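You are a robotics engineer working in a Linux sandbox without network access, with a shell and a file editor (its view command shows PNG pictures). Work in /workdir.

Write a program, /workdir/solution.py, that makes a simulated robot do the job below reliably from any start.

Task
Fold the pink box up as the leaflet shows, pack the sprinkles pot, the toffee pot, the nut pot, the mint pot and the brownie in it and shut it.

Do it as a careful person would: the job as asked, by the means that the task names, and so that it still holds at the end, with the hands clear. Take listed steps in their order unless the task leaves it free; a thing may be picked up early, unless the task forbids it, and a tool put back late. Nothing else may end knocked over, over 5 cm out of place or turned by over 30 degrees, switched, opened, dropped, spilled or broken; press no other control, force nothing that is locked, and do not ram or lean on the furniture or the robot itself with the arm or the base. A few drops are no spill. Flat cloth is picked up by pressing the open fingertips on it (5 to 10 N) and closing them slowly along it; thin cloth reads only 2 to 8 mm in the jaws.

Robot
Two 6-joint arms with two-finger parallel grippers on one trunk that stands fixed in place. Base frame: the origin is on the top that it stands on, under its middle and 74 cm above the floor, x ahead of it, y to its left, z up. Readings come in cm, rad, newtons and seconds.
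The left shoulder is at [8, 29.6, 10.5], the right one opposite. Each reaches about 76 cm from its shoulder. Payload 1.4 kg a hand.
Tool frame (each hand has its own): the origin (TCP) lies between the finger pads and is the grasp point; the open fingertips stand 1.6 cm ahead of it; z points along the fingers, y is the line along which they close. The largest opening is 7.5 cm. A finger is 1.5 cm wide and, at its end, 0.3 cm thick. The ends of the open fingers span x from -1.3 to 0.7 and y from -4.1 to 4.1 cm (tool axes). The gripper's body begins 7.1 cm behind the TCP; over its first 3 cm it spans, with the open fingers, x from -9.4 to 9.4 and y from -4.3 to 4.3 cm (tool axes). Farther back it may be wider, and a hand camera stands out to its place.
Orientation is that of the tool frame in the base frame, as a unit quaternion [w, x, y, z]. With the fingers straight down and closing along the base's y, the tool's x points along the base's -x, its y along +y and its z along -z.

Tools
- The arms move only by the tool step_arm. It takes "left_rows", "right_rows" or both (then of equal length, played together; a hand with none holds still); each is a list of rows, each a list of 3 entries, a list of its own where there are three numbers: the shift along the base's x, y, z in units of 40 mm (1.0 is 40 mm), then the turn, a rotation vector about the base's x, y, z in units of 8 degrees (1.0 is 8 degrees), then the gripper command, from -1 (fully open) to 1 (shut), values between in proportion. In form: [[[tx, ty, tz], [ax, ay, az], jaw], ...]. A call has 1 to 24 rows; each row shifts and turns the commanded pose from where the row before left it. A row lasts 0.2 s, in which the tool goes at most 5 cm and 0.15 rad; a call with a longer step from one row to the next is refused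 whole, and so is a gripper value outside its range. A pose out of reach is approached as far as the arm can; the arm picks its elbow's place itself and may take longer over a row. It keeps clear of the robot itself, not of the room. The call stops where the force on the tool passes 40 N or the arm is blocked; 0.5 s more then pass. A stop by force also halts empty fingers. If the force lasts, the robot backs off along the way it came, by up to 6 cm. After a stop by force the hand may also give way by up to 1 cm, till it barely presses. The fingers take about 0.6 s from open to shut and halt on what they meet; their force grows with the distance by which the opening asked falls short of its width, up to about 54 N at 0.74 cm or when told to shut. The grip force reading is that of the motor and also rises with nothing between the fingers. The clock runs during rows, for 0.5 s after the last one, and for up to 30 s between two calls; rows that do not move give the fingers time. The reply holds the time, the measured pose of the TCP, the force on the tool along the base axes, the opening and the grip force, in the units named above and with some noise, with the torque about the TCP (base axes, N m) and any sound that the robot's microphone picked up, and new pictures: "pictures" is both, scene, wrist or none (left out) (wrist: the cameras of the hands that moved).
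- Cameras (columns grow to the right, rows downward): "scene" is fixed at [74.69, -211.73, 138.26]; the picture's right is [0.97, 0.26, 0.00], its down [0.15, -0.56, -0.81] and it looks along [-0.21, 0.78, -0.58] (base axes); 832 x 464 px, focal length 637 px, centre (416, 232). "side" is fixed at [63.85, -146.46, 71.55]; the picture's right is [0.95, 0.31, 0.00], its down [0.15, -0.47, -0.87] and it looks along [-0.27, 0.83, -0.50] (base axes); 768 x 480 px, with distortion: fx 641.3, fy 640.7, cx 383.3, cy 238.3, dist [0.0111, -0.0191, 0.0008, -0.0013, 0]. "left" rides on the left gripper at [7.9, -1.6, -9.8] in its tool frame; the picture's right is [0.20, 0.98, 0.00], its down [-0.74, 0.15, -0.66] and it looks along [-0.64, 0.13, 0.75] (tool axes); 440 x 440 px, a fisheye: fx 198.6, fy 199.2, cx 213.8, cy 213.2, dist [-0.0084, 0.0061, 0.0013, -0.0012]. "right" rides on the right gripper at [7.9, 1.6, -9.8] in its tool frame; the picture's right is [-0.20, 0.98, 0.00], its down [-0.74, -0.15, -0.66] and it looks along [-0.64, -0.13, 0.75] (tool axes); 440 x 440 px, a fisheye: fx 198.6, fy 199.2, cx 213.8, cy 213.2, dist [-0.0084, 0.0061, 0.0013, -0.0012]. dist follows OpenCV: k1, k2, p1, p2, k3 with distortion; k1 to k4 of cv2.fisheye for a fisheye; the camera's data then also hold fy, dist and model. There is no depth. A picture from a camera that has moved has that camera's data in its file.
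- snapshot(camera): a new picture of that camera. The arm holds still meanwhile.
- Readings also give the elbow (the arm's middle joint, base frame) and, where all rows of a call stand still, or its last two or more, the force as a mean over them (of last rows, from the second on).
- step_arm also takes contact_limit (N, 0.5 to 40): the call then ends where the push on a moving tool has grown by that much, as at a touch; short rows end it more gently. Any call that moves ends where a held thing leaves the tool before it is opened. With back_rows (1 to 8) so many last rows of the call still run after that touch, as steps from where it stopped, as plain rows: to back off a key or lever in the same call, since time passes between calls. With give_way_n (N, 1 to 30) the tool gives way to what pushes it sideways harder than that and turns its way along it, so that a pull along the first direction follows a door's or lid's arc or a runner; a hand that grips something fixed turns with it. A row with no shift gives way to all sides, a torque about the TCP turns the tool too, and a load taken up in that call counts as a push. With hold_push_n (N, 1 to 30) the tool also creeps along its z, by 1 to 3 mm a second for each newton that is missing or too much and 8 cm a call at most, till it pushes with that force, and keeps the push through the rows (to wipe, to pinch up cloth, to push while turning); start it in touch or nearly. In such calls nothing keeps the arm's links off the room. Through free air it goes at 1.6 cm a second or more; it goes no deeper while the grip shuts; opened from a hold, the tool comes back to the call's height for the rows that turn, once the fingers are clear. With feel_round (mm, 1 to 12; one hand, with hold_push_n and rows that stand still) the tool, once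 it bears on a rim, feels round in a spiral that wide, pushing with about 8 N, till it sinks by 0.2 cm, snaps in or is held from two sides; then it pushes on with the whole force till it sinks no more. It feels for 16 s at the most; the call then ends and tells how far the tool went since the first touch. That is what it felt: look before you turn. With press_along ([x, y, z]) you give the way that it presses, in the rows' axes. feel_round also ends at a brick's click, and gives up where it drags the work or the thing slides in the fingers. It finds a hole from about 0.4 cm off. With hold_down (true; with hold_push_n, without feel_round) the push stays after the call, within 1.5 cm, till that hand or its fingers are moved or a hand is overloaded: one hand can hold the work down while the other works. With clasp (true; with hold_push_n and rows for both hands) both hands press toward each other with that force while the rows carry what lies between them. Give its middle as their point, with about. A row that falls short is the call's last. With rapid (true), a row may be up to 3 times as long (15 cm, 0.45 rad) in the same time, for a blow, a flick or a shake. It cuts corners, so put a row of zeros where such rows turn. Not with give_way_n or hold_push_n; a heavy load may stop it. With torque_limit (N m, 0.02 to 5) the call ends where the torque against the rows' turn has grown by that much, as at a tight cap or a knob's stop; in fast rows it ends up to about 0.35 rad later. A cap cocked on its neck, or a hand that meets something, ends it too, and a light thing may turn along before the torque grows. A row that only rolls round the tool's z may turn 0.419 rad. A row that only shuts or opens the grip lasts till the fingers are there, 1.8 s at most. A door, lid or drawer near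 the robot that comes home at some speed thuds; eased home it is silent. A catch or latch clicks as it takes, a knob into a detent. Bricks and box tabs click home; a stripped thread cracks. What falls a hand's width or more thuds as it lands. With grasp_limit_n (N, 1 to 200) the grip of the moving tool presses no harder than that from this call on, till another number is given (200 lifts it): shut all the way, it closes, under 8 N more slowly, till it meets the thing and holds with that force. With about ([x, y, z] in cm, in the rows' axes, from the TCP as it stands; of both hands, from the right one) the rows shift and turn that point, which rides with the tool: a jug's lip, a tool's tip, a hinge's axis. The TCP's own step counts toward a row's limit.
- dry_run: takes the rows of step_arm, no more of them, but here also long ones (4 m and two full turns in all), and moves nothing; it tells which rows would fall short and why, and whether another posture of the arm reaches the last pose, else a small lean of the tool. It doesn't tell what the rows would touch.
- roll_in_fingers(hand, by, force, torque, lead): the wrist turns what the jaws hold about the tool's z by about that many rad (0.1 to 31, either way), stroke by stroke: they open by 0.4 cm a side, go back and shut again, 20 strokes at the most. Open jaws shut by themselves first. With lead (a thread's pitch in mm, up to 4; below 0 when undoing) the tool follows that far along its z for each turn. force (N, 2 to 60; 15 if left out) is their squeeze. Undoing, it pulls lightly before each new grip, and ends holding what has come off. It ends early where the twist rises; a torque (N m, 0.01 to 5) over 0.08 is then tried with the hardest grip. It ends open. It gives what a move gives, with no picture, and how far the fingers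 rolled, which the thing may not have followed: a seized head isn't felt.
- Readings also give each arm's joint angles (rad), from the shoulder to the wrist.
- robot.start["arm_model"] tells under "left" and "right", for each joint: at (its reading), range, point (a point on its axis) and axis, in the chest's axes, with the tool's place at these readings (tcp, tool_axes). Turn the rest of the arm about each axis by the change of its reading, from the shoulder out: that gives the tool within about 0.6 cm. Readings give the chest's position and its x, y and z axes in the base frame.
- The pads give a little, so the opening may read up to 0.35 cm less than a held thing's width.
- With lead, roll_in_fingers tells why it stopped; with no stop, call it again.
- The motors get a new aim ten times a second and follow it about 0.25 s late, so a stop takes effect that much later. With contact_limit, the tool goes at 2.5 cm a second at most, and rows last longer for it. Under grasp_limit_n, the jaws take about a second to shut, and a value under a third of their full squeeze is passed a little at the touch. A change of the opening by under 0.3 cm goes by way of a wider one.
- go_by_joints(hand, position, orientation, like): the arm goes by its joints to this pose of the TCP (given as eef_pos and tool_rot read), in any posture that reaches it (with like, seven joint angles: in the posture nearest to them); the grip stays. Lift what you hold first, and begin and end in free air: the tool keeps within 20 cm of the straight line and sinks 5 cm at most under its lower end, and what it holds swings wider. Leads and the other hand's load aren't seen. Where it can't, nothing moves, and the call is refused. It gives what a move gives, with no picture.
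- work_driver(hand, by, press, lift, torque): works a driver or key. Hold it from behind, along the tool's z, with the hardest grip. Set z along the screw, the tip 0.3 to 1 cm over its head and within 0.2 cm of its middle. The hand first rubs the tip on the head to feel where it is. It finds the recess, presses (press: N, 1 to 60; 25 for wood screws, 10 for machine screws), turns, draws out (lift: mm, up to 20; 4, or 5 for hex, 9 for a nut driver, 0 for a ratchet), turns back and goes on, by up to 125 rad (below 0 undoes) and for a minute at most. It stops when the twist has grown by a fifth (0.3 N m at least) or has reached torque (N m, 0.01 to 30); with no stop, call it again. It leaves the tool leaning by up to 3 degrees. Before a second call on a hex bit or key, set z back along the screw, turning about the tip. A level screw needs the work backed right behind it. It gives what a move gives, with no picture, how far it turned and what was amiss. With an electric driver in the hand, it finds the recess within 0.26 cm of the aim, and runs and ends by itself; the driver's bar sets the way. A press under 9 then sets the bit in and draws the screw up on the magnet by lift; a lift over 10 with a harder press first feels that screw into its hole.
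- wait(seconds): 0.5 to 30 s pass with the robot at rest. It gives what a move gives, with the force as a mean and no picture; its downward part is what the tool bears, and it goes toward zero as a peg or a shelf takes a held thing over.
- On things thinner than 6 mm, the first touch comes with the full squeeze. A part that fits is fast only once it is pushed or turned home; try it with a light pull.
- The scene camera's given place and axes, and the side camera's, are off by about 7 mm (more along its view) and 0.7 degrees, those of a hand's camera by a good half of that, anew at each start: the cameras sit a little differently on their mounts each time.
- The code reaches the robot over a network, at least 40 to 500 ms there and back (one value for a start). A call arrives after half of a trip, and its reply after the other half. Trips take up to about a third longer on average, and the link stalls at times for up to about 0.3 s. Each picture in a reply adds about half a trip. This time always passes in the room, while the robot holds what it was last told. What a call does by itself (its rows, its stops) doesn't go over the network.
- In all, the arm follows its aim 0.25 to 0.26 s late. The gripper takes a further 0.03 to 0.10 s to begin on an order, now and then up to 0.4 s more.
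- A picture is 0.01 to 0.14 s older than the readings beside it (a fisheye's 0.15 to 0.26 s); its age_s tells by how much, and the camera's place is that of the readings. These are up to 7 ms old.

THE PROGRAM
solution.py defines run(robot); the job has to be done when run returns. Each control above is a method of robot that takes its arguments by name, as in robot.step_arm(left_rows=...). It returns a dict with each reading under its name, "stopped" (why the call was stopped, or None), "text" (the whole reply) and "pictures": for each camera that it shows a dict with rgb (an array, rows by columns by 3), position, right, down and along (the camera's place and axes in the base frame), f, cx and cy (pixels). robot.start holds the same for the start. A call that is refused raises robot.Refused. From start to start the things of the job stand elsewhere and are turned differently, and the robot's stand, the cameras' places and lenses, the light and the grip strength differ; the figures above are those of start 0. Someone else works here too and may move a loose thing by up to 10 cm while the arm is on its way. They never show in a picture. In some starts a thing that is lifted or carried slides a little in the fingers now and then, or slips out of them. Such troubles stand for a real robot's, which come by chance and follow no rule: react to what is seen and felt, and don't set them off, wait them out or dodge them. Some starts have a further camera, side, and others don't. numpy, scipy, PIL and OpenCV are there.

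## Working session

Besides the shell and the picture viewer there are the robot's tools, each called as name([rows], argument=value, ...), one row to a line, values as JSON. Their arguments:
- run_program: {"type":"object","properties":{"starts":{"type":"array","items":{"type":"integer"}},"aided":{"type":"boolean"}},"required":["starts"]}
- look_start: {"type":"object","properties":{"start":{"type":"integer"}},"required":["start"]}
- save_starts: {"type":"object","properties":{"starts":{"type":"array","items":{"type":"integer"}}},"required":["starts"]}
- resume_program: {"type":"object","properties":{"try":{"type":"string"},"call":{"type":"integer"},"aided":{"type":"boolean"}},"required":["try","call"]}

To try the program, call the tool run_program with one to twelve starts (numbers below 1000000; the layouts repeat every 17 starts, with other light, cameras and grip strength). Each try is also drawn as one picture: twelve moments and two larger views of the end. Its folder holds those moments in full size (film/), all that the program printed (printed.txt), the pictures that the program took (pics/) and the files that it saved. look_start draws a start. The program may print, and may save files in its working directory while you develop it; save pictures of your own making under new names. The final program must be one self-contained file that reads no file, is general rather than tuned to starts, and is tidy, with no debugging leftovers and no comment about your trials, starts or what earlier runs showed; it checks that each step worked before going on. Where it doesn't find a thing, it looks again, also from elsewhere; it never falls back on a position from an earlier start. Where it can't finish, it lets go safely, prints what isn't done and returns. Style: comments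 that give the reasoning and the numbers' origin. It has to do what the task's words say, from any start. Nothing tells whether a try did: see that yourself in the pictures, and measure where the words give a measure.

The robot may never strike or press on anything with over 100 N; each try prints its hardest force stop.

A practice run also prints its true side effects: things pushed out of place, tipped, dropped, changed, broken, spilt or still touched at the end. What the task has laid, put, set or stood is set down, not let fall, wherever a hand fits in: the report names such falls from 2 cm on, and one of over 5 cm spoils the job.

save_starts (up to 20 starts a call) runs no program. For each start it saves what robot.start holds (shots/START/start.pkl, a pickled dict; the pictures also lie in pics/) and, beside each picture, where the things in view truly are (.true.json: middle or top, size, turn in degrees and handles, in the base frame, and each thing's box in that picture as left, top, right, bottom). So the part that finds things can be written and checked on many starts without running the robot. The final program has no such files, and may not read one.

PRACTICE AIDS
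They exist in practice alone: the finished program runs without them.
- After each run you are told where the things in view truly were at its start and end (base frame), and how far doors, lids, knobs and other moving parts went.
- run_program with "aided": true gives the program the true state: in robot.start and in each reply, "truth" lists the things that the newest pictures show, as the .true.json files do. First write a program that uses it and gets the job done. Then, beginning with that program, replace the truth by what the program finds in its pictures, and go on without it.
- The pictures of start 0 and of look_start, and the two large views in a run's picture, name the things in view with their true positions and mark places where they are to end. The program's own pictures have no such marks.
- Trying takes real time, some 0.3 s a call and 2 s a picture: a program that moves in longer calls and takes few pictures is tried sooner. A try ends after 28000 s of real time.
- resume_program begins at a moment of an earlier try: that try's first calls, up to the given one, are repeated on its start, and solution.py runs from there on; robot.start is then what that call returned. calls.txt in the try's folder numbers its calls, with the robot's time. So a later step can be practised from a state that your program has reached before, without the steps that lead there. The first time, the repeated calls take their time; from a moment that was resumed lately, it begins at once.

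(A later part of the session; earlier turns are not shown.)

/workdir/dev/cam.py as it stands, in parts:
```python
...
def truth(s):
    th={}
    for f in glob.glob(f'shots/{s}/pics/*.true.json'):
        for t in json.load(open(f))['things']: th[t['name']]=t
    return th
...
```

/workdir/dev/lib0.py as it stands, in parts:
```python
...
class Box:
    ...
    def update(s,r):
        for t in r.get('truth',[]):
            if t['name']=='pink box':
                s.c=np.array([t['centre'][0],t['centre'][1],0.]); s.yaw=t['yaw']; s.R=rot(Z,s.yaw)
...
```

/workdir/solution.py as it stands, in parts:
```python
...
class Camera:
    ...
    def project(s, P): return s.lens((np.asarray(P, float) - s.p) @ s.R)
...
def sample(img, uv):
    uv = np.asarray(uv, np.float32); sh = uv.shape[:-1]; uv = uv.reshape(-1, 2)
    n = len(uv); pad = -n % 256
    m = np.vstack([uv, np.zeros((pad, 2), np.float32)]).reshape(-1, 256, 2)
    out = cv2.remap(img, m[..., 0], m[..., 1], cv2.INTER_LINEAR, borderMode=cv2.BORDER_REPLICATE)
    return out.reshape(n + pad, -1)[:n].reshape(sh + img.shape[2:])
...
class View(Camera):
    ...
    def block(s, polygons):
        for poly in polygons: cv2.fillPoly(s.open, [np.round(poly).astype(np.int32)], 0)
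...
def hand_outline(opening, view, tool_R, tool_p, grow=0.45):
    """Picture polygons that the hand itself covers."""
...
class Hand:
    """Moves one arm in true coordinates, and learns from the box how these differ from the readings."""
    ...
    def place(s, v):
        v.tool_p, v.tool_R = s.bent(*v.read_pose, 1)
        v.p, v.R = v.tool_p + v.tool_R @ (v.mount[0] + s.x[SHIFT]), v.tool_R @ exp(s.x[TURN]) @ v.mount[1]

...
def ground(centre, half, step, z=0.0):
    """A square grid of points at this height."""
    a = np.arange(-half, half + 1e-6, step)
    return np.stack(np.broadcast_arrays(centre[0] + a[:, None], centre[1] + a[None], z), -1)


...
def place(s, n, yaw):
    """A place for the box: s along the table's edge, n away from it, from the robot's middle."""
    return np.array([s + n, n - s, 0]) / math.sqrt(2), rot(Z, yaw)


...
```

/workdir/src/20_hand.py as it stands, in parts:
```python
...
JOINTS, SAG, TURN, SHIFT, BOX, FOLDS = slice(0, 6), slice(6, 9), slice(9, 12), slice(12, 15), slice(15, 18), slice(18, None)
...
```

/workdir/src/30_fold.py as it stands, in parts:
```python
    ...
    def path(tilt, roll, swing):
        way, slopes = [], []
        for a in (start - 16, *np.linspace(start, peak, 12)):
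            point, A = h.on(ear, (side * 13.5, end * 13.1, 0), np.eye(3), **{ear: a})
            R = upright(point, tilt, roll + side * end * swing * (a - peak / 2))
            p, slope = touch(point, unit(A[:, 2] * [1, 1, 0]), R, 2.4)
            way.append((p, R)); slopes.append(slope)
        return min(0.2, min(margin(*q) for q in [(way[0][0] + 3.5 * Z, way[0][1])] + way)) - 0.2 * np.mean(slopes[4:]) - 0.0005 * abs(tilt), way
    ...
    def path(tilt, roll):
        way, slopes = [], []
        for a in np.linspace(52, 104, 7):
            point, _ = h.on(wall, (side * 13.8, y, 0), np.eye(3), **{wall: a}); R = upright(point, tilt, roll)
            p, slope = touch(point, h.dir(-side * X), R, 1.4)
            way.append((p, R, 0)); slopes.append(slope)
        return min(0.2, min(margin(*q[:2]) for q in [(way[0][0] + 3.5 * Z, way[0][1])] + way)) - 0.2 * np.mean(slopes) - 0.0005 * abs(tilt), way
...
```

```bash
cd /workdir; cat dev/hooks.py dev/common.py; for f in e1 e2 e3 e7 e8 e9 e10; do echo "--- $f"; cat dev/$f.py; done; cat dev/mock.py; cat b.sh s.sh r.sh q.sh
```

```text
# ======== development hooks
import pickle, sys, os, time
np.set_printoptions(precision=2,suppress=True,linewidth=200)
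class Counted:
    def __init__(s,robot,n=0): s.robot=robot; s.n=n; s.start=robot.start; s.Refused=robot.Refused; s.truth={}; s.note(robot.start)
    def note(s,r):
        s.fresh=[t['name'] for t in r.get('truth') or []]
        for t in r.get('truth') or []: s.truth[t['name']]=t
    def __getattr__(s,k):
        f=getattr(s.robot,k)
        def g(**kw):
            s.n+=1; r=f(**kw); s.note(r); return r
        return g
def where():
    f=sys._getframe(2)
    while f.f_code.co_name in ('move','go','trim','fit','look','travel','settle','glance','draw_in','track','withdraw','press'): f=f.f_back
    return f'{f.f_code.co_name}:{f.f_lineno}'
def capsules(p,R,M):
    _,_,at=joints(p,R); c=[(at[1],at[2],3.5),(at[2],at[3],3.5),(at[3],at[4],3.5),(at[4],at[4]+4.4*R[:,0],3.5),(p-16.6*R[:,2],p-9*R[:,2],4),(p+R@[-8,0,-8.6],p+R@[3,0,-8.6],2.5),(p+R@[3,0,-10],p+R@[9,1.6,-11],2.5),(p-7*R[:,2],p,2)]
    return [(M@a,M@b,r) for a,b,r in c]
def clearance(A,B):
    t=np.linspace(0,1,9)[:,None]; best=(99,)
    for i,(a,b,r) in enumerate(A):
        for j,(c,d,s) in enumerate(B):
            v=np.linalg.norm((a+(b-a)*t)[:,None]-(c+(d-c)*t)[None],axis=2).min()-r-s
            if v<best[0]: best=(round(v,1),i,j)
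    return best
LAST={}
def CHECK(h,steps):
    o=LAST.get('left' if h.name=='right' else 'right')
    if o and steps:
        c=min(clearance(capsules(p,R,h.M),o) for p,R,g in steps[::2]+steps[-1:])
        if c[0]<5: print('   !! other arm',*c,where())
    if steps: LAST[h.name]=capsules(*steps[-1][:2],h.M)
    m=[margin(p,R) for p,R,g in steps]
    if m and min(m)<0.02: i=int(np.argmin(m)); print('   !! margin',round(min(m),2),'row',i,'of',len(m),where(),joints(*steps[i][:2])[0])
    worst=99
    for p,R,g in steps:
        P=(np.vstack([HULL,[(4+a,b,-16.6) for a in(-4,4) for b in (-4,4)]])@R.T+p)@h.M; S,N=.707*(P[:,0]-P[:,1]),.707*(P[:,0]+P[:,1])
        worst=min(worst,np.max([17.5-S,S-62,P[:,2]-27,.89*(16.5+.085*(S-18)+.5*P[:,2]-N)],0).min())
    if worst<3: print('   !! leaflet',round(worst,1),h.name,where())
    def low(p,R,g):
        H=HULL.copy(); k=H[:,2]>0; H[k,1]*=(g/2+.3)/4.3; return p[2]+(H@R[2]).min()
    if steps and min(low(*q) for q in steps)<-2.8: print('   !! low',round(min(low(*q) for q in steps),2),where())
LOG=[]
def SHOW(h):
    LOG.append((h.cmd,h.read_p,h.read_R,h.force,h.M[1,1]*h.M@np.array(h.reply[h.name+'_torque']),h.reply['stopped']))
    if type(h.robot.robot).__name__!='Mock': pickle.dump(LOG,open('moves.pkl','wb'))
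    r=h.reply; p,R=h.pose(); a,A=h.aim(); c,B=h.box()
    extra=[l[:150] for l in r['text'].split('\n') if l and not l.startswith(('left_','right_','chest','clock','stop','picture')) and 'allow a turn' not in l]
    print(f"#{h.robot.n}{h.name[0]} {where():15s} t={r['clock']:.0f} box{B.T@(p-c)} err{B.T@(p-a)} r{np.degrees(B.T@log(R@A.T)).round(1)} F{(B.T@h.force).round(0)} o={h.opening}/{h.gap:.2f} g={r[h.name+'_grip_force']} {(r['stopped'] or '')[:110]}",extra or '')
SHORT={'left side':'sideL','right side':'sideR','left front ear':'earFL','right front ear':'earFR','left back ear':'earBL','right back ear':'earBR','front wall':'front','wall top':'top','inner wall':'inner','back wall':'back','lid':'lid','lid flap':'flap','left lid wing':'wingL','right lid wing':'wingR'}
def TRUTH(h):
    if not hasattr(h.robot,'fresh'): return ''
    out=[]
    for n in h.robot.fresh:
        t=h.robot.truth[n]
        if 'moves' in t and abs(t['now'])>1.4: out.append(f"{SHORT.get(n[9:],n)}={t['now']:.0f}")
        elif n=='pink box': out.append(f"BOX{t['centre']} {t['yaw']:.0f} tilt{t['tilt']}".replace(', ',','))
    return ' '.join(sorted(out))
def draw_fit(view,f,k=2):
    im=cv2.resize(view.rgb[...,::-1],None,fx=k,fy=k,interpolation=cv2.INTER_CUBIC).copy()
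    if f:
        e=edge_points(view,f['R'],f['p'],f['angles']); hit=set(f['e']['k'][f['hit']])
        for uv,i in zip(e['uv'],e['k']):
            cv2.circle(im,tuple(np.round((uv+.5)*k*16-8).astype(int)),14,(0,255,0) if i in hit else (0,0,255),-1,cv2.LINE_AA,4)
    return im
def FIT(h,views,fits,free):
    sd=dict(zip(CREASES,np.degrees(np.sqrt(np.diag(h.P)[FOLDS])))); A=h.angles
    print(f"#{h.robot.n}    fit {h.name[0]}",' '.join(f"{f['hit'][f['plain']].sum()}/{f['plain'].sum()}+{f['hit'][~f['plain']].sum()}/{(~f['plain']).sum()}" if f else 'none' for f in fits),f"box{h.x[BOX][:2].round(1)} {math.degrees(h.x[17]):.1f}",' '.join(f"{n}={A[n]:.0f}~{sd[n]:.1f}" for n in free),'| T:',TRUTH(h))
    if type(h.robot.robot).__name__!='Mock': cv2.imwrite(f'fit{h.robot.n:03d}.jpg',np.hstack([draw_fit(v,f,1.4) for v,f in zip(views,fits)]))
def SAVE(tag,*hands,**more):
    d=[{k:v for k,v in h.__dict__.items() if k not in('robot','reply')} for h in hands]; robot=hands[0].robot
    if type(robot.robot).__name__!='Mock': pickle.dump((robot.n,d,more),open(f'state_{tag}.pkl','wb'))
    print(f'=== saved {tag} at call {robot.n}')
def LOAD(robot,path):
    n,d,more=pickle.loads(bytes.fromhex(STATES[path])); robot=Counted(robot,n)
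    if isinstance(d,dict): d=[d]
    hands=[Hand(robot,d[0]['name']),Hand(robot,'left' if d[0]['name']=='right' else 'right')]
    for h,e in zip(hands,d):
        if 'angles' in e:
            h.x[:18]=e.pop('x'); h.P[:18,:18]=e.pop('P'); h.expect(0.1,**e.pop('angles'))
        h.__dict__.update(e); LAST[h.name]=capsules(*h.cmd,h.M)
    return hands
def BEGIN(robot):
    robot=Counted(robot); t=robot.truth['pink box']; h=Hand(robot,'right' if t['centre'][1]<0 else 'left')
    m=h.M[1,1]; h.x[BOX]=t['centre'][0],m*t['centre'][1],math.radians(t['yaw'] if m>0 else 180-t['yaw']); return h
def PEEK(h,cam='side'):
    r=h.robot.snapshot(camera=cam); print(f'#{h.robot.n}    peek',TRUTH(h))
def TIPS(h,w):
    p,R=h.pose(); c,B=h.box()
    def tips(p,R,g): return np.array([B.T@(p+REACH*R[:,2]+k*g/2*R[:,1]-c) for k in(-1,1)])
    T=tips(p,R,h.opening); print('      tips',*T.round(1),'off',*(T-tips(*w)).round(1))
def down(h,pitch=0,lean=0,roll=0):
    """fingers down, camera toward the lid; pitch: tips away from the lid; lean: tips toward box +x"""
    return rot(h.dir(0,-1,0),lean)@rot(h.dir(-1,0,0),pitch)@frame(-Z,h.dir(Y))@rot(Z,roll)
def calibrate(h):
    views=[]
    for x,y,z,pi,le,ro in [(0,0,12,5,0,0),(0,-12,8,20,0,0),(6,0,6,10,25,0),(0,-8,7,5,0,70),(-8,-2,5,25,-25,0),(0,-8,6,10,0,-60),(0,4,5,-10,0,0),(0,-4,18,30,0,0)]:
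        h.go(h.at(x,y,z),down(h,pi,le,ro),rest=0)
        v=h.view(); views.append(v)
        if len(views)==1: h.learn_mount(views)
        h.study([v],(0,0))
    h.learn_mount(views)
def run(robot):
    try: job(robot)
    except (Stopped,GiveUp) as e:
        import traceback; print('ABORT',repr(e)[:200],[f'{f.name}:{f.lineno}' for f in traceback.extract_tb(e.__traceback__)][1:])
--- e1
def job(robot):
    h,g=LOAD(robot,'045_start3/state_a.pkl')
    look(h,-8,front=(17,),sideL=(70,),sideR=(70,))
    for side in (-1,1): fold_ear(h,side,-1,170)
    square_side(h,-1)
    h.draw_in(-50)
    p,R=g.pose(); g.go(p+.5*Z,R,speed=1,turn=3); g.withdraw(3,6,7.5)
    g.hear(h); g.expect(5,sideL=68,sideR=75); g.study([g.view()],(.5,1))
    hold=SideHold(g); PEEK(h)
    SAVE('a',h,g,hold=(hold.y,hold.p,hold.R))
    h.study([glance(h,-2,-13,13,60,over=11)],(.5,1),sideR=(68,),front=(17,))
    roll_front(h,hold)
    SAVE('d',h,g)
--- e2
def job(robot):
    h,g=LOAD(robot,'057_start3/state_d.pkl')
    for k in (h,g): k.sync()
    h.expect(1.5,front=90,top=80,inner=100,sideL=89,sideR=89,earFL=90,earFR=90); h.expect(8,earBR=57,earBL=74)
    g.withdraw(4,5,4); g.draw_in()
    look(h,-3,earBL=(74,),earBR=(57,))
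    seat_tabs(h)
    carry(h,between(h.box(),EARS)); look(h,0,moved=(1.5,3))
    hold_down(g,h,2,28)
    for side in (-1,1): fold_ear(h,side,1,172)
    let_go(g)
    SAVE('a',h,g)
    carry(h,between(h.box(),place(68,-8,45))+between(place(68,-8,45),FAR),*tilt_back(FAR,67),spots=(-3,-1,-5),depth=3.3); PEEK(h)
    look(h,20,15,moved=(1.5,3),back=(30,15,45),lid=(0,))
    SAVE('b',h,g)
    for name in ('wingL','wingR','flap'): fold_edge(h,name)
    SAVE('c',h,g)
    for name,spots in (('flap',((0,0),(3,0),(-3,0))),('wingL',((0,23),(0,26))),('wingR',((0,23),(0,26)))):
        flatten(h,name,spots); look(h,24,13,**{name:(92,70)},back=(5,20))
    SAVE('d',h,g)
--- e3
def job(robot):
    robot=Counted(robot); scene=robot.start['pictures']['scene']
    mid=pink_middle(View(scene)); h=Hand(robot,'right' if mid[1]<0 else 'left')
    sv=View(h.picture(scene)); box=pink_places([sv],{},(h.M@mid-8*Y,np.eye(3)),12,180)[0]; h.put(box)
    t=robot.truth['pink box']; print('scene',box[0],bearing(box[1][:,0]),t['centre'],t['yaw'])
    toward=bearing(h.at(0,-8 if h.name=='right' else 5,0)-SHOULDER); toward=float(np.clip(toward,-45,-5)) if h.name=='right' else toward
    out=[]
    def keep(v): out.append(dict(pic=v.pic,read_pose=v.read_pose,mount=v.mount,opening=v.opening)); return v
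    views=[keep(overhead(h,r,toward+b,*rest)) for r,b,*rest in ROUND[:2]]
    h.learn_mount(views)
    for v in views: h.place(v)
    cands=pink_places(views+[sv],{},box,9,180); print('wrist',[(c[0].round(1),round(bearing(c[1][:,0]))) for c in cands])
    h.put(cands[0]); h.study(views,(1,0))
    for r,b,*rest in ROUND[2:]:
        views.append(keep(overhead(h,r,toward+b,*rest))); h.study(views[-1:],(0,0))
    h.learn_mount(views)
    for q in ((34,-80,16,15),(36,-55,16,18),(36,-30,16,18),(30,-10,16,12),(24,25,14,5),(24,60,14,5),(24,60,12,0,0,60),(48,-40,10,25)):
        keep(overhead(h,*q))
    pickle.dump((h.name,h.x,h.P,out,robot.truth),open('survey.pkl','wb'))
--- e7
def run(robot):
    h=LOAD(robot,'016_start3/state_cal.pkl')
    for side in (-1,1):
        for k in range(4):
            if pinch_ear(h,side)>15: break
        lift_side(h,side,WALLS if side<0 else None)
    SAVE(h,'a')
    for side in (-1,1): fold_side(h,side)
    SAVE(h,'b')
--- e8
def job(robot):
    h,g=LOAD(robot,'033_start3/state_a.pkl')
    look(h,-2,sideL=(76,),sideR=(76,))
    hold_down(g,h,2,28); PEEK(h)
    SAVE('a',h,g)
    for side,end in ((-1,1),(1,1),(-1,-1),(1,-1)): fold_ear(h,side,end)
    let_go(g)
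    SAVE('b',h,g)
--- e9
def job(robot):
    h,g=LOAD(robot,'036_start3/state_a.pkl')
    for k in range(3):
        lift_front(h)
        if h.angles['front']>17: break
    else: return
    SAVE('b',h,g)
    roll_front(h)
    SAVE('c',h,g)
--- e10
def job(robot):
    h,g=LOAD(robot,'038_start3/state_a.pkl')
    carry(h,between(h.box(),FRONT)); h.study([glance(h,0,-2,11,60)],(1.5,3))
    hold_down(g,h,-1.5,3.5,18)
    h.study([glance(h,-2,-13,11,60)],front=(15,))
    SAVE('a',h,g)
    roll_front(h)
    SAVE('b',h,g)
import sys,copy; sys.path.insert(0,'dev'); sys.path.insert(0,'.')
import numpy as np, cam
from scipy.spatial.transform import Rotation as Rot
import io,contextlib,solution
class Mock:
    mock=1
    class Refused(Exception): pass
    def __init__(s,n,box=None):
        s.start=cam.start(n); s.start['truth']=list(cam.truth(n).values()); s.r=dict(s.start); s.r['text']=''; s.r['stopped']=None
        if box:
            for t in s.start['truth']:
                if t['name']=='pink box': t['centre']=[box[0],box[1],0.2]; t['yaw']=box[2]
    def step_arm(s,**kw):
        s.r=dict(s.r)
        for h in ('left','right'):
            for t,a,j in kw.get(h+'_rows') or []:
                assert np.linalg.norm(t)*4<=5 and np.linalg.norm(a)*8<=8.59,(t,a)
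                s.r[h+'_eef_pos']=list(np.array(s.r[h+'_eef_pos'])+4*np.array(t))
                q=s.r[h+'_tool_rot']; q=(Rot.from_rotvec(np.radians(a)*8)*Rot.from_quat([q[1],q[2],q[3],q[0]])).as_quat()
                s.r[h+'_tool_rot']=[q[3],q[0],q[1],q[2]]; s.r[h+'_opening']=max(0.25,round((1-j)*3.75,2)); s.r[h+'_grip_force']=10
        return s.r
    def snapshot(s,**kw): return s.r
    def wait(s,**kw): return s.r
def study(s,views,moved=None,**unsure):
    s.expect(**{n:g[0] for n,g in unsure.items()}); return [dict(hit=np.ones(300,bool),plain=np.ones(300,bool),score=300) for v in views]
solution.Hand.study=study; solution.Hand.learn_mount=lambda s,v:None
L0=solution.LOAD
def LOAD(robot,path):
    hands=L0(robot,path); r=robot.r
    for h in hands:
        r[h.name+'_eef_pos']=list(h.M@h.cmd[0]); q=Rot.from_matrix(h.M@h.cmd[1]@h.M).as_quat(); r[h.name+'_tool_rot']=[q[3],*q[:3]]
    for h in hands: h.read(r)
    return hands
solution.LOAD=LOAD
f=io.StringIO()
try:
    with contextlib.redirect_stdout(f): solution.run(Mock(int(sys.argv[1]),list(map(float,sys.argv[2:])) or None))
finally:
    for l in f.getvalue().split('\n'):
        if '!!' in l or 'ABORT' in l or l.startswith('plan'): print(l)
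print('mock done')
cat src/[0-8]*.py dev/hooks.py dev/common.py $1 > solution.py
python3 - $1 <<'P'
import re,sys
open('solution.py','a').write('\nSTATES='+repr({p:open('runs/'+p,'rb').read().hex() for p in re.findall(r"LOAD\(robot,'([^']+)'",open(sys.argv[1]).read())})+'\n')
P
sh r.sh | sed 's/tips .*\] \[\(.*\)\] off .*\] \[/tip \1 [/; s/ follow/ f/; s/!! other arm [0-9. ]* [a-z_]*:[0-9]*//'
sh q.sh 190 | sed 's/box\[.*F\[/F[/; s/ [a-z_]*:\([0-9]*\) t=[0-9]*/ \1/; s/#[0-9]* peek//' | paste -sd' ' | sed 's/ #\([0-9]*\)/\n#\1/g; s/  */ /g' | cut -c1-${1:-220}
sh p.sh 260 | sed 's/earBL=[0-9]* //; s/earBR=[0-9]* //; s/tilt0 //; s/BOX.[^ ]* [0-9]* //; s/  */ /g; s/\. / /g; s/\.\]/]/g' | cut -c1-${1:-170}
```

```bash
cd /workdir; cat dev/lay.py dev/mont.py dev/dbg.py dev/cam.py; ls shots; ls shots/3 shots/3/pics; cat shots/3/pics/*scene.true.json; ls runs/059_start3 runs/059_start3/pics
```

```text
import sys; sys.path.insert(0,'dev'); sys.path.insert(0,'.')
import cam, numpy as np, cv2, math
import solution as S
k=4
def px(P): P=np.atleast_2d(P); return np.round(np.c_[(90-P[:,1])*k,(90-P[:,0])*k]).astype(np.int32)
ims=[]
for s in map(int,sys.argv[2:]):
    st=cam.start(s); t=cam.truth(s)
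    im=cam.topview(st['pictures']['scene'],k=k)[...,::-1].copy()
    for n,v in t.items():
        if 'size' in v and 'centre' in v:
            R=S.rot(S.Z,v['yaw'])[:2,:2]; c=np.array(v['centre'][:2])
            if n=='pink box':
                for p in S.PANELS.values(): cv2.polylines(im,[px(np.array(p[3])@R.T+c)],True,(255,0,255),1)
            else:
                q=np.array([(-1,-1),(1,-1),(1,1),(-1,1)])*v['size'][:2]/2
                cv2.polylines(im,[px(q@R.T+c)],True,(0,255,255),1); cv2.putText(im,n[:7],tuple(px(c)[0]),0,0.35,(0,255,255))
    for c,r in (((6,30),60),((6,-30),60),((6,30),5),((6,-30),5),((0,0),4.5)): cv2.circle(im,tuple(px(c)[0]),int(r*k),(255,200,0),1)
    cv2.putText(im,str(s),(5,20),0,0.7,(0,0,255),2); ims.append(im)
while len(ims)%2: ims.append(ims[0]*0)
cv2.imwrite(sys.argv[1],np.vstack([np.hstack(ims[i:i+2]) for i in range(0,len(ims),2)]))
import sys,cv2,numpy as np,glob
# usage: mont.py out cols scale files...
out,cols,k=sys.argv[1],int(sys.argv[2]),float(sys.argv[3]); fs=sys.argv[4:]
ims=[]
for f in fs:
    crop=None
    if '@' in f: f,c=f.split('@'); crop=list(map(int,c.split(',')))
    for g in sorted(glob.glob(f)):
        i=cv2.imread(g)
        if crop: i=i[crop[1]:crop[3],crop[0]:crop[2]]
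        i=cv2.resize(i,None,fx=k,fy=k,interpolation=cv2.INTER_CUBIC if k>1 else cv2.INTER_AREA)
        cv2.putText(i,g.split('/')[-1][:-4],(3,14),0,0.5,(0,255,255),1); ims.append(i)
h=max(i.shape[0] for i in ims); w=max(i.shape[1] for i in ims)
ims=[cv2.copyMakeBorder(i,0,h-i.shape[0],0,w-i.shape[1],0) for i in ims]
while len(ims)%cols: ims.append(np.zeros_like(ims[0]))
cv2.imwrite(out,np.vstack([np.hstack(ims[r:r+cols]) for r in range(0,len(ims),cols)]))
def draw_fit(view,f,k=2):
    im=cv2.resize(view.rgb[...,::-1],None,fx=k,fy=k,interpolation=cv2.INTER_CUBIC).copy()
    m=cv2.resize(view.open,None,fx=k,fy=k)<0.5
    im[m]=(im[m]*0.7+[50,0,0]).astype(np.uint8)
    if f:
        e=edge_points(view,f['R'],f['p'],f['angles']); hit=set(f['e']['k'][f['hit']])
        for uv,i in zip(e['uv'],e['k']):
            cv2.circle(im,tuple(np.round((uv+.5)*k*16-8).astype(int)),14,(0,255,0) if i in hit else (0,0,255),-1,cv2.LINE_AA,4)
    return im
def grid(ims,cols):
    ims=list(ims)
    while len(ims)%cols: ims.append(ims[0]*0)
    return np.vstack([np.hstack(ims[i:i+cols]) for i in range(0,len(ims),cols)])
import numpy as np, json, glob, pickle, cv2
def project(cam, P):
    P=np.asarray(P,float)-np.asarray(cam['position'])
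    x=P@np.asarray(cam['right']); y=P@np.asarray(cam['down']); z=P@np.asarray(cam['along'])
    fx=cam['f']; fy=cam.get('fy',fx); m=cam.get('model')
    if m=='fisheye':
        r=np.hypot(x,y)+1e-9; t=np.arctan2(r,z); k=cam['dist']
        td=t*(1+k[0]*t**2+k[1]*t**4+k[2]*t**6+k[3]*t**8); a=x/r*td; b=y/r*td
    else:
        z=np.maximum(z,1e-3); a=x/z; b=y/z
        if m=='radial':
            k1,k2,p1,p2,k3=cam['dist']; r2=np.minimum(a*a+b*b,1.5); s=1+k1*r2+k2*r2**2+k3*r2**3
            a,b=a*s+2*p1*a*b+p2*(r2+2*a*a), b*s+p1*(r2+2*b*b)+2*p2*a*b
    return np.stack([cam['cx']+fx*a,cam['cy']+fy*b],-1)
def truth(s):
    th={}
    for f in glob.glob(f'shots/{s}/pics/*.true.json'):
        for t in json.load(open(f))['things']: th[t['name']]=t
    return th
def start(s): return pickle.load(open(f'shots/{s}/start.pkl','rb'))
def topview(cam,x0=-30,x1=90,y0=-90,y1=90,k=4,z=0):
    X,Y=np.meshgrid(np.arange(x1,x0,-1/k),np.arange(y1,y0,-1/k),indexing='ij')
    uv=project(cam,np.stack([X,Y,np.full_like(X,z)],-1)).astype(np.float32)
    return cv2.remap(cam['rgb'],uv[...,0],uv[...,1],cv2.INTER_LINEAR)
0
1
10
1000
11
12
123457
13
14
15
16
17
18
19
2
21
3
35
39
4
6
7
8
9
shots/3:
pics
start.pkl

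shots/3/pics:
000_left.json
000_left.png
000_left.true.json
000_right.json
000_right.png
000_right.true.json
000_scene.json
000_scene.png
000_scene.true.json
000_side.json
000_side.png
000_side.true.json
{"time_s": 0.0, "things": [{"name": "pink box", "centre": [28.0, -39.6, 0.2], "size": [17.3, 18.3, 0.3], "yaw": 65.0, "tilt": 0, "foot_top_z": [0.0, 0.3], "box": [321, 227, 465, 338]}, {"name": "sprinkles pot", "centre": [63.9, -45.2, 1.4], "size": [4.6, 4.6, 2.7], "yaw": -133.0, "tilt": 0, "foot_top_z": [0.0, 2.7], "box": [608, 305, 642, 338]}, {"name": "pink box inside", "top": [27.8, -39.6, 0.3], "size": [14.6, 14.6], "yaw": 65.0}, {"name": "toffee pot", "centre": [25.9, -4.9, 1.4], "size": [4.6, 4.6, 2.7], "yaw": -165.0, "tilt": 0, "foot_top_z": [0.0, 2.7], "box": [395, 136, 418, 159]}, {"name": "nut pot", "centre": [50.9, -29.2, 1.4], "size": [4.6, 4.6, 2.7], "yaw": 129.0, "tilt": 0, "foot_top_z": [0.0, 2.7], "box": [521, 227, 549, 255]}, {"name": "mint pot", "centre": [53.1, -51.7, 1.4], "size": [4.6, 4.6, 2.7], "yaw": 152.0, "tilt": 0, "foot_top_z": [0.0, 2.7], "box": [535, 331, 568, 366]}, {"name": "brownie", "centre": [54.9, -60.0, 1.2], "size": [5.0, 5.0, 2.4], "yaw": -46.0, "tilt": 0, "foot_top_z": [0.0, 2.4], "box": [539, 377, 593, 430]}, {"name": "pink box left side", "centre": [23.2, -49.8, 0.2], "moves": "turns", "axis": [-0.9, 0.43, 0.0], "pivot": [24.3, -47.5, 0.2], "now": 0.0, "shut_open": [90.0, 0.0], "box": [289, 294, 405, 361]}, {"name": "pink box left back ear", "centre": [12.6, -44.8, 0.2], "handles": [[11.1, -42.9, 0.2]], "moves": "turns", "axis": [0.43, 0.9, 0.0], "pivot": [15.2, -46.1, 0.2], "now": 0.0, "shut_open": [90.0, 0.0], "box": [279, 295, 303, 308]}, {"name": "black shaft seal", "centre": [28.3, 15.6, 0.7], "size": [4.2, 4.0, 1.4], "yaw":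 -43.0, "tilt": 0, "foot_top_z": [0.0, 1.4], "box": [421, 94, 433, 108]}, {"name": "pink box left front ear", "centre": [33.8, -54.8, 0.2], "handles": [[36.3, -54.8, 0.2]], "moves": "turns", "axis": [-0.43, -0.9, 0.0], "pivot": [31.1, -53.6, 0.2], "now": -0.0, "shut_open": [90.0, 0.0], "box": [386, 338, 438, 375]}, {"name": "pink box back wall", "centre": [17.4, -34.6, 0.2], "moves": "turns", "axis": [0.43, 0.9, 0.0], "pivot": [19.7, -35.7, 0.2], "now": -0.0, "shut_open": [90.0, 0.0], "box": [287, 216, 373, 276]}, {"name": "pink box left lid wing", "centre": [2.6, -39.0, 0.2], "handles": [[0.9, -39.8, 0.2]], "moves": "turns", "axis": [-0.9, 0.43, 0.0], "pivot": [3.7, -37.3, 0.2], "now": 0.0, "shut_open": [90.0, 0.0], "box": [201, 236, 249, 275]}, {"name": "pink box front wall", "centre": [38.6, -44.6, 0.2], "moves": "turns", "axis": [-0.43, -0.9, 0.0], "pivot": [36.3, -43.5, 0.2], "now": -0.0, "shut_open": [90.0, 0.0], "box": [406, 267, 494, 355]}, {"name": "pink box lid", "centre": [7.2, -29.9, 0.2], "moves": "turns", "axis": [0.43, 0.9, 0.0], "pivot": [15.1, -33.6, 0.2], "now": 0.0, "shut_open": [90.0, 0.0], "box": [210, 206, 341, 273]}, {"name": "pink box wall top", "centre": [41.2, -45.9, 0.2], "moves": "turns", "axis": [-0.43, -0.9, 0.0], "pivot": [40.9, -45.7, 0.2], "now": -0.0, "shut_open": [90.0, 0.0], "box": [438, 280, 496, 354]}]}runs/059_start3:
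calls.txt
film
film.png
fit004.jpg
fit006.jpg
fit008.jpg
fit010.jpg
fit012.jpg
fit014.jpg
fit016.jpg
moves.pkl
pics
printed.txt
solution.py
survey.pkl

runs/059_start3/pics:
000_left.json
000_left.png
000_right.json
000_right.png
000_scene.json
000_scene.png
000_side.json
000_side.png
002_right.json
002_right.png
005_right.json
005_right.png
008_right.json
008_right.png
010_right.json
010_right.png
013_right.json
013_right.png
015_right.json
015_right.png
018_right.json
018_right.png
020_right.json
020_right.png
023_right.json
023_right.png
025_right.json
025_right.png
028_right.json
028_right.png
030_right.json
030_right.png
033_right.json
033_right.png
035_right.json
035_right.png
038_right.json
038_right.png
042_right.json
042_right.png
```

```bash
cd /workdir; python3 dev/mont.py /tmp/a.png 4 1 'runs/059_start3/pics/02[358]_right.png' 'runs/059_start3/pics/03*_right.png' 'runs/059_start3/pics/042_right.png'; python3 dev/mont.py /tmp/b.png 2 1 'runs/059_start3/pics/000_scene.png' 'runs/059_start29/pics/000_scene.png' 'runs/059_start33/pics/000_scene.png' 'runs/059_start39/pics/000_scene.png'
```

```text
(no output)
```

View /tmp/a.png

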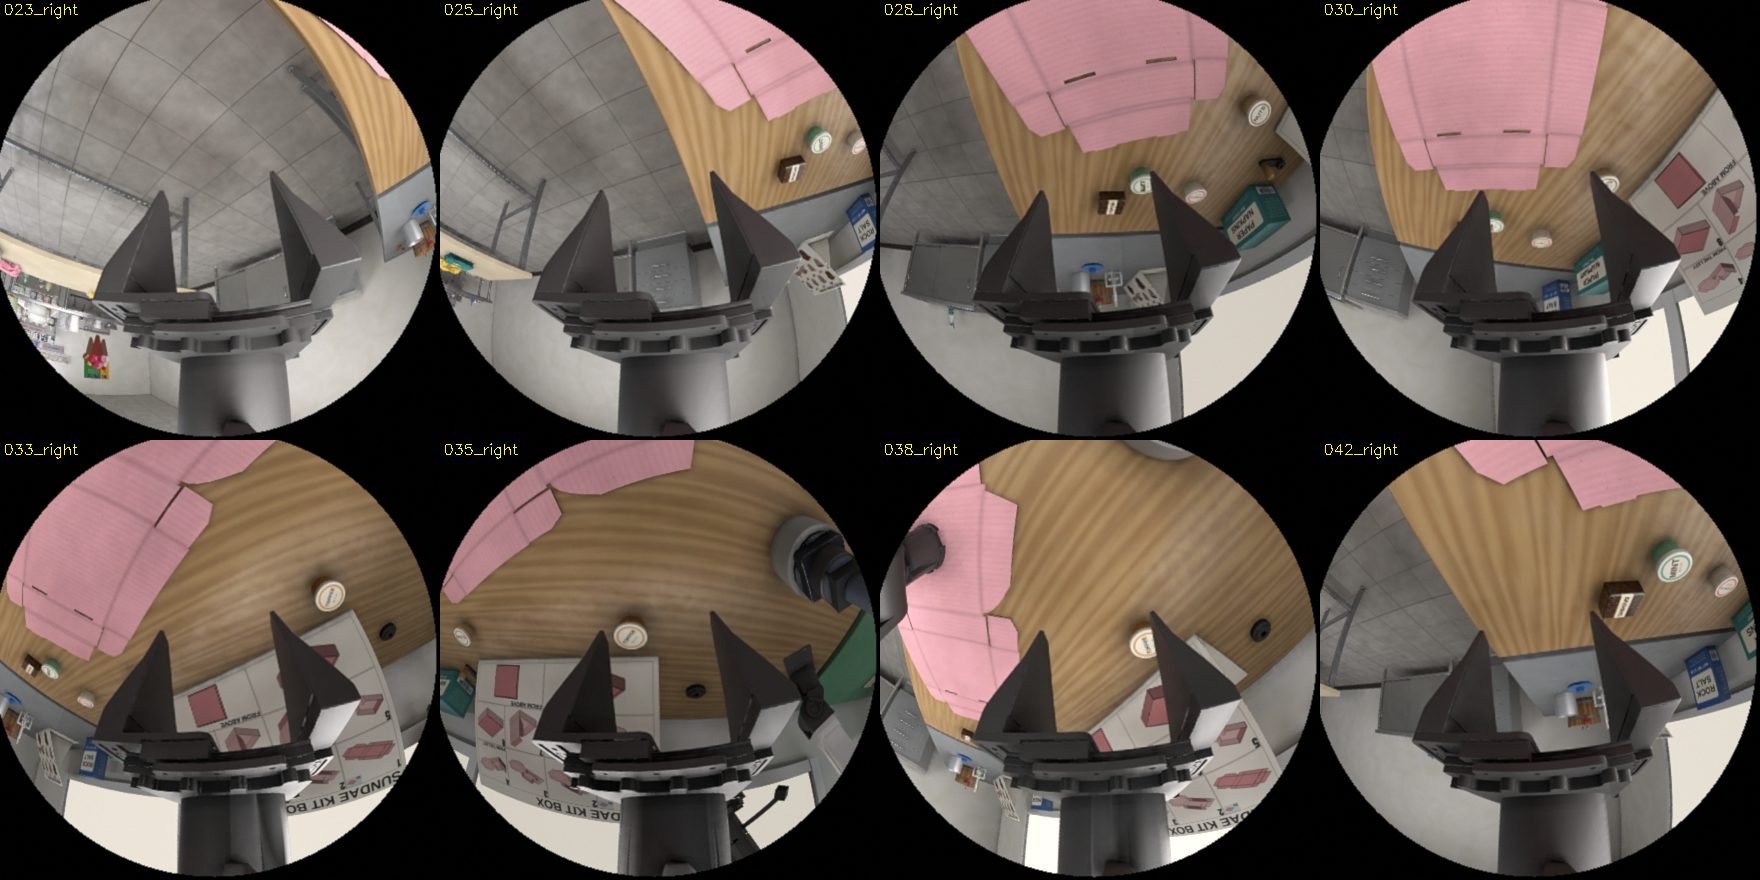

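View /tmp/b.png

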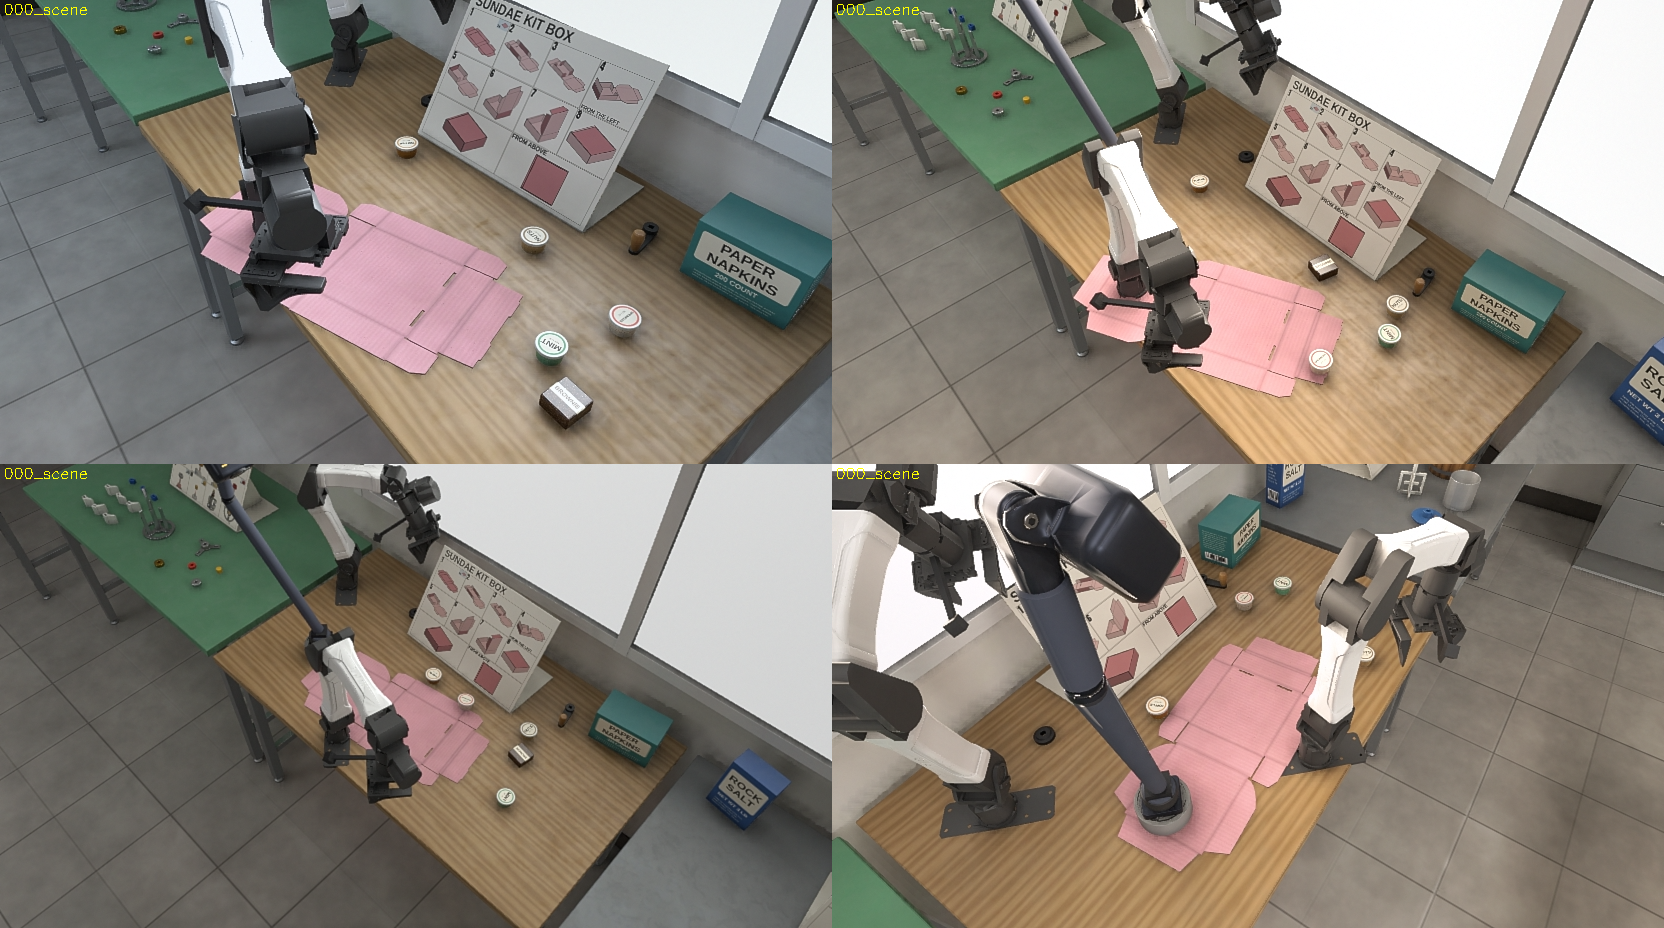

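```bash
cd /workdir; cat > dev/t11.py <<'E'
import sys; sys.path.insert(0,'dev'); sys.path.insert(0,'.')
import cam, numpy as np, math
for s in (0,1,2,3,4,39,6,7,8,9,10,11,12,13,14,15,16):
    t=cam.truth(s)
    if s==1: 
        t.update(cam.truth(18)); t.update(cam.truth(35))
    o=[]
    for n,v in sorted(t.items()):
        if 'size' in v and 'centre' in v:
            x,y=v['centre'][:2]; S,N=.707*(x-y),.707*(x+y)
            if s==1: o.append(f"{n[:6]}({x:.0f},{y:.0f})")
            elif n.endswith('pot') or n=='brownie': o.append(f"{n[:3]}({S:.0f},{N:.0f}|r{math.hypot(x-6,y+30):.0f} b{math.degrees(math.atan2(y+30,x-6)):.0f})")
            elif n=='pink box': o.append(f"BOX({S:.0f},{N:.0f},{v['yaw']:.0f})")
            elif 0<S<110 and -30<N<40: o.append(f"[{n[:6]} {S:.0f},{N:.0f}]")
    print(s,' '.join(o))
E
sh b.sh dev/e3.py; python3 dev/t11.py
```

```text
0 [black  9,31] bro(70,10|r52 b-14) min(80,-18|r55 b-46) nut(73,-4|r49 b-30) BOX(46,-9,55) spr(47,13|r37 b9) tof(20,15|r32 b55)
1 browni(9,69) mint p(12,58) nut po(29,54) pink b(24,23) sprink(1,51) toffee(1,-12)
2 [black  9,31] bro(72,5|r51 b-20) min(72,-2|r49 b-27) nut(86,4|r64 b-26) BOX(39,4,56) spr(62,-13|r37 b-39) tof(12,21|r40 b65)
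3 [black  9,31] bro(81,-4|r57 b-32) min(74,1|r52 b-25) nut(57,15|r45 b1) BOX(48,-8,65) spr(77,13|r60 b-15) tof(22,15|r32 b52)
4 [box le 25,31] bro(56,18|r46 b4) min(66,-5|r42 b-28) nut(67,-13|r41 b-40) BOX(30,0,47) spr(68,4|r47 b-19) tof(12,14|r34 b69)
39 [box le 29,34] bro(66,-9|r42 b-34) min(65,14|r50 b-7) nut(54,-14|r28 b-39) BOX(28,0,50) spr(55,19|r46 b6) tof(17,15|r34 b60)
6 [black  9,31] bro(71,-4|r48 b-29) min(83,-1|r60 b-29) nut(69,17|r56 b-7) BOX(44,-6,29) spr(78,19|r64 b-11) tof(16,18|r36 b60)
7 [black  9,31] bro(78,8|r58 b-20) min(69,-7|r45 b-32) nut(68,-16|r43 b-44) BOX(42,-6,55) spr(78,-13|r52 b-40) tof(8,11|r33 b76)
8 [black  9,31] bro(48,13|r38 b9) min(80,2|r58 b-26) nut(72,-4|r48 b-29) BOX(43,-9,58) spr(68,11|r51 b-12) tof(20,17|r34 b54)
9 [black  9,31] bro(84,6|r63 b-24) min(77,-18|r52 b-46) nut(66,-15|r40 b-43) BOX(40,-1,55) spr(71,7|r52 b-18) tof(14,14|r34 b65)
10 [black  9,31] bro(71,16|r57 b-9) min(63,9|r45 b-11) nut(71,-4|r47 b-29) BOX(45,-11,50) spr(91,-3|r67 b-33) tof(14,14|r33 b66)
11 [black  9,31] bro(71,17|r57 b-9) min(89,-6|r65 b-35) nut(62,8|r45 b-11) BOX(44,-8,42) spr(74,-9|r49 b-35) tof(20,13|r31 b56)
12 [black  9,31] bro(50,17|r42 b10) min(71,14|r55 b-11) nut(68,21|r57 b-3) BOX(48,-6,73) spr(66,-1|r44 b-24) tof(10,14|r35 b71)
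13 [black  9,31] bro(74,-0|r51 b-26) min(79,14|r62 b-15) nut(82,-11|r57 b-39) BOX(43,-6,55) spr(41,14|r35 b19) tof(11,6|r27 b77)
14 [black  9,31] bro(71,21|r59 b-6) min(83,-7|r58 b-35) nut(70,5|r50 b-18) BOX(44,-8,43) spr(80,7|r60 b-21) tof(9,14|r36 b73)
15 [black  4,31] bro(61,16|r48 b-2) min(62,4|r42 b-15) nut(51,11|r38 b2) BOX(44,-11,48) spr(71,-10|r46 b-36) tof(33,13|r31 b30)
16 [black  9,31] [box le 35,32] bro(66,12|r50 b-10) min(71,-1|r48 b-26) nut(63,19|r52 b-1) BOX(38,-0,53) spr(44,15|r37 b14) tof(31,15|r33 b35)
```

```bash
cd /workdir; cat > dev/surv.py <<'E'
import sys,pickle; sys.path.insert(0,'dev'); sys.path.insert(0,'.')
import numpy as np, cv2, math, cam
import solution as S
def load(s,run='059'):
    name,x,P,out,truth=pickle.load(open(f'runs/{run}_start{s}/survey.pkl','rb'))
    h=S.Hand.__new__(S.Hand); h.name=name; h.x=x; h.P=P; h.M=S.MIRROR if name=='left' else np.eye(3)
    views=[]
    for o in out:
        v=S.View(o['pic']); v.opening=o['opening']; v.read_pose=o['read_pose']; v.mount=o['mount']; h.place(v)
        v.block(S.hand_outline(v.opening,v,v.tool_R,v.tool_p)); views.append(v)
    items={n:t for n,t in truth.items() if n.endswith(' pot') or n=='brownie'}
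    return h,views,items,truth
STARTS=(17,21,39,23,26,29,33,3)
E
cat > dev/t12.py <<'E'
from surv import *
rows=[]
for s in STARTS:
    h,views,items,truth=load(s); row=[]
    for n,t in sorted(items.items()):
        c=np.array(t['centre']); z=2.4 if n=='brownie' else 2.7
        G=S.ground(c,5,0.1,z)
        sc=[]
        for v in views:
            ok=S.sample(v.open,v.project(G))[20:80,20:80].mean()>0.97 and (c-v.p)@v.R[:,2]>0
            d=c-v.p; sc.append(ok*(-d[2])/np.linalg.norm(d)**3)
        for i in np.argsort(sc)[::-1][[0,2]]:
            row.append(S.sample(views[i].rgb,views[i].project(G))[...,::-1])
    while len(row)<10: row.append(row[0]*0)
    rows.append(np.hstack(row))
cv2.imwrite('/tmp/a.png',cv2.resize(np.vstack(rows),None,fx=1.5,fy=1.5))
E
cd dev; cd ..; PYTHONPATH=dev python3 dev/t12.py
```

```text
Traceback (most recent call last):
  File "/workdir/dev/t12.py", line 1, in <module>
    from surv import *
  File "/workdir/dev/surv.py", line 2, in <module>
    import numpy as np, cv2, math, cam
ModuleNotFoundError: No module named 'cv2'
```

View /tmp/a.png

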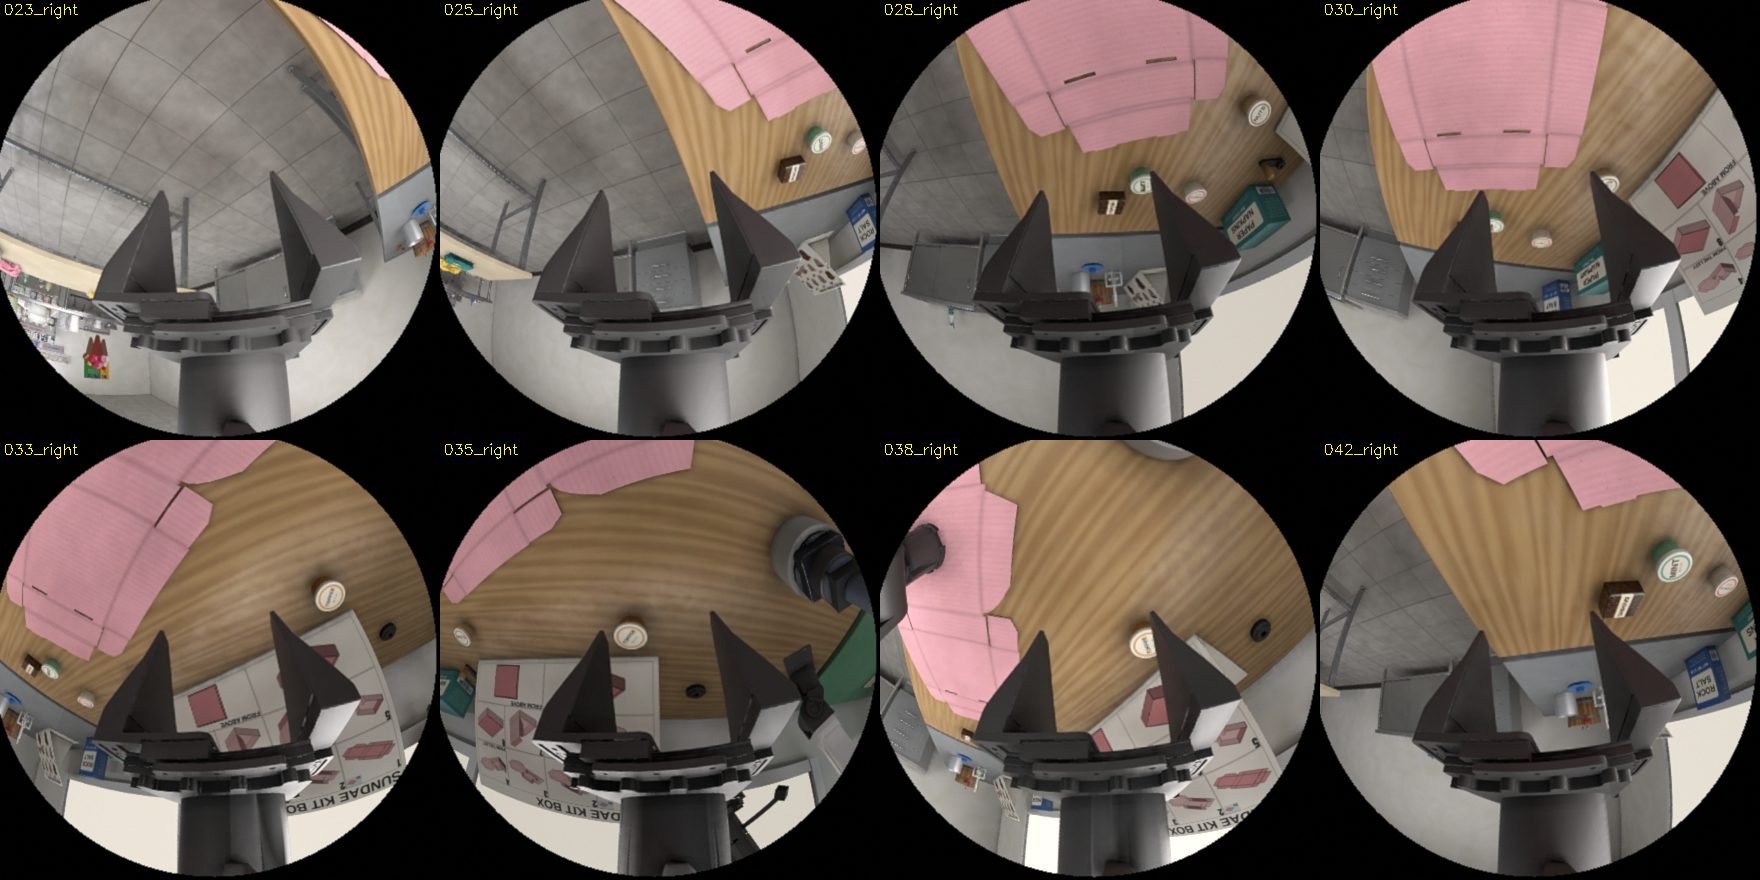

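```bash
cd /workdir; python3 dev/t12.py && echo ok
```

```text
ok
```

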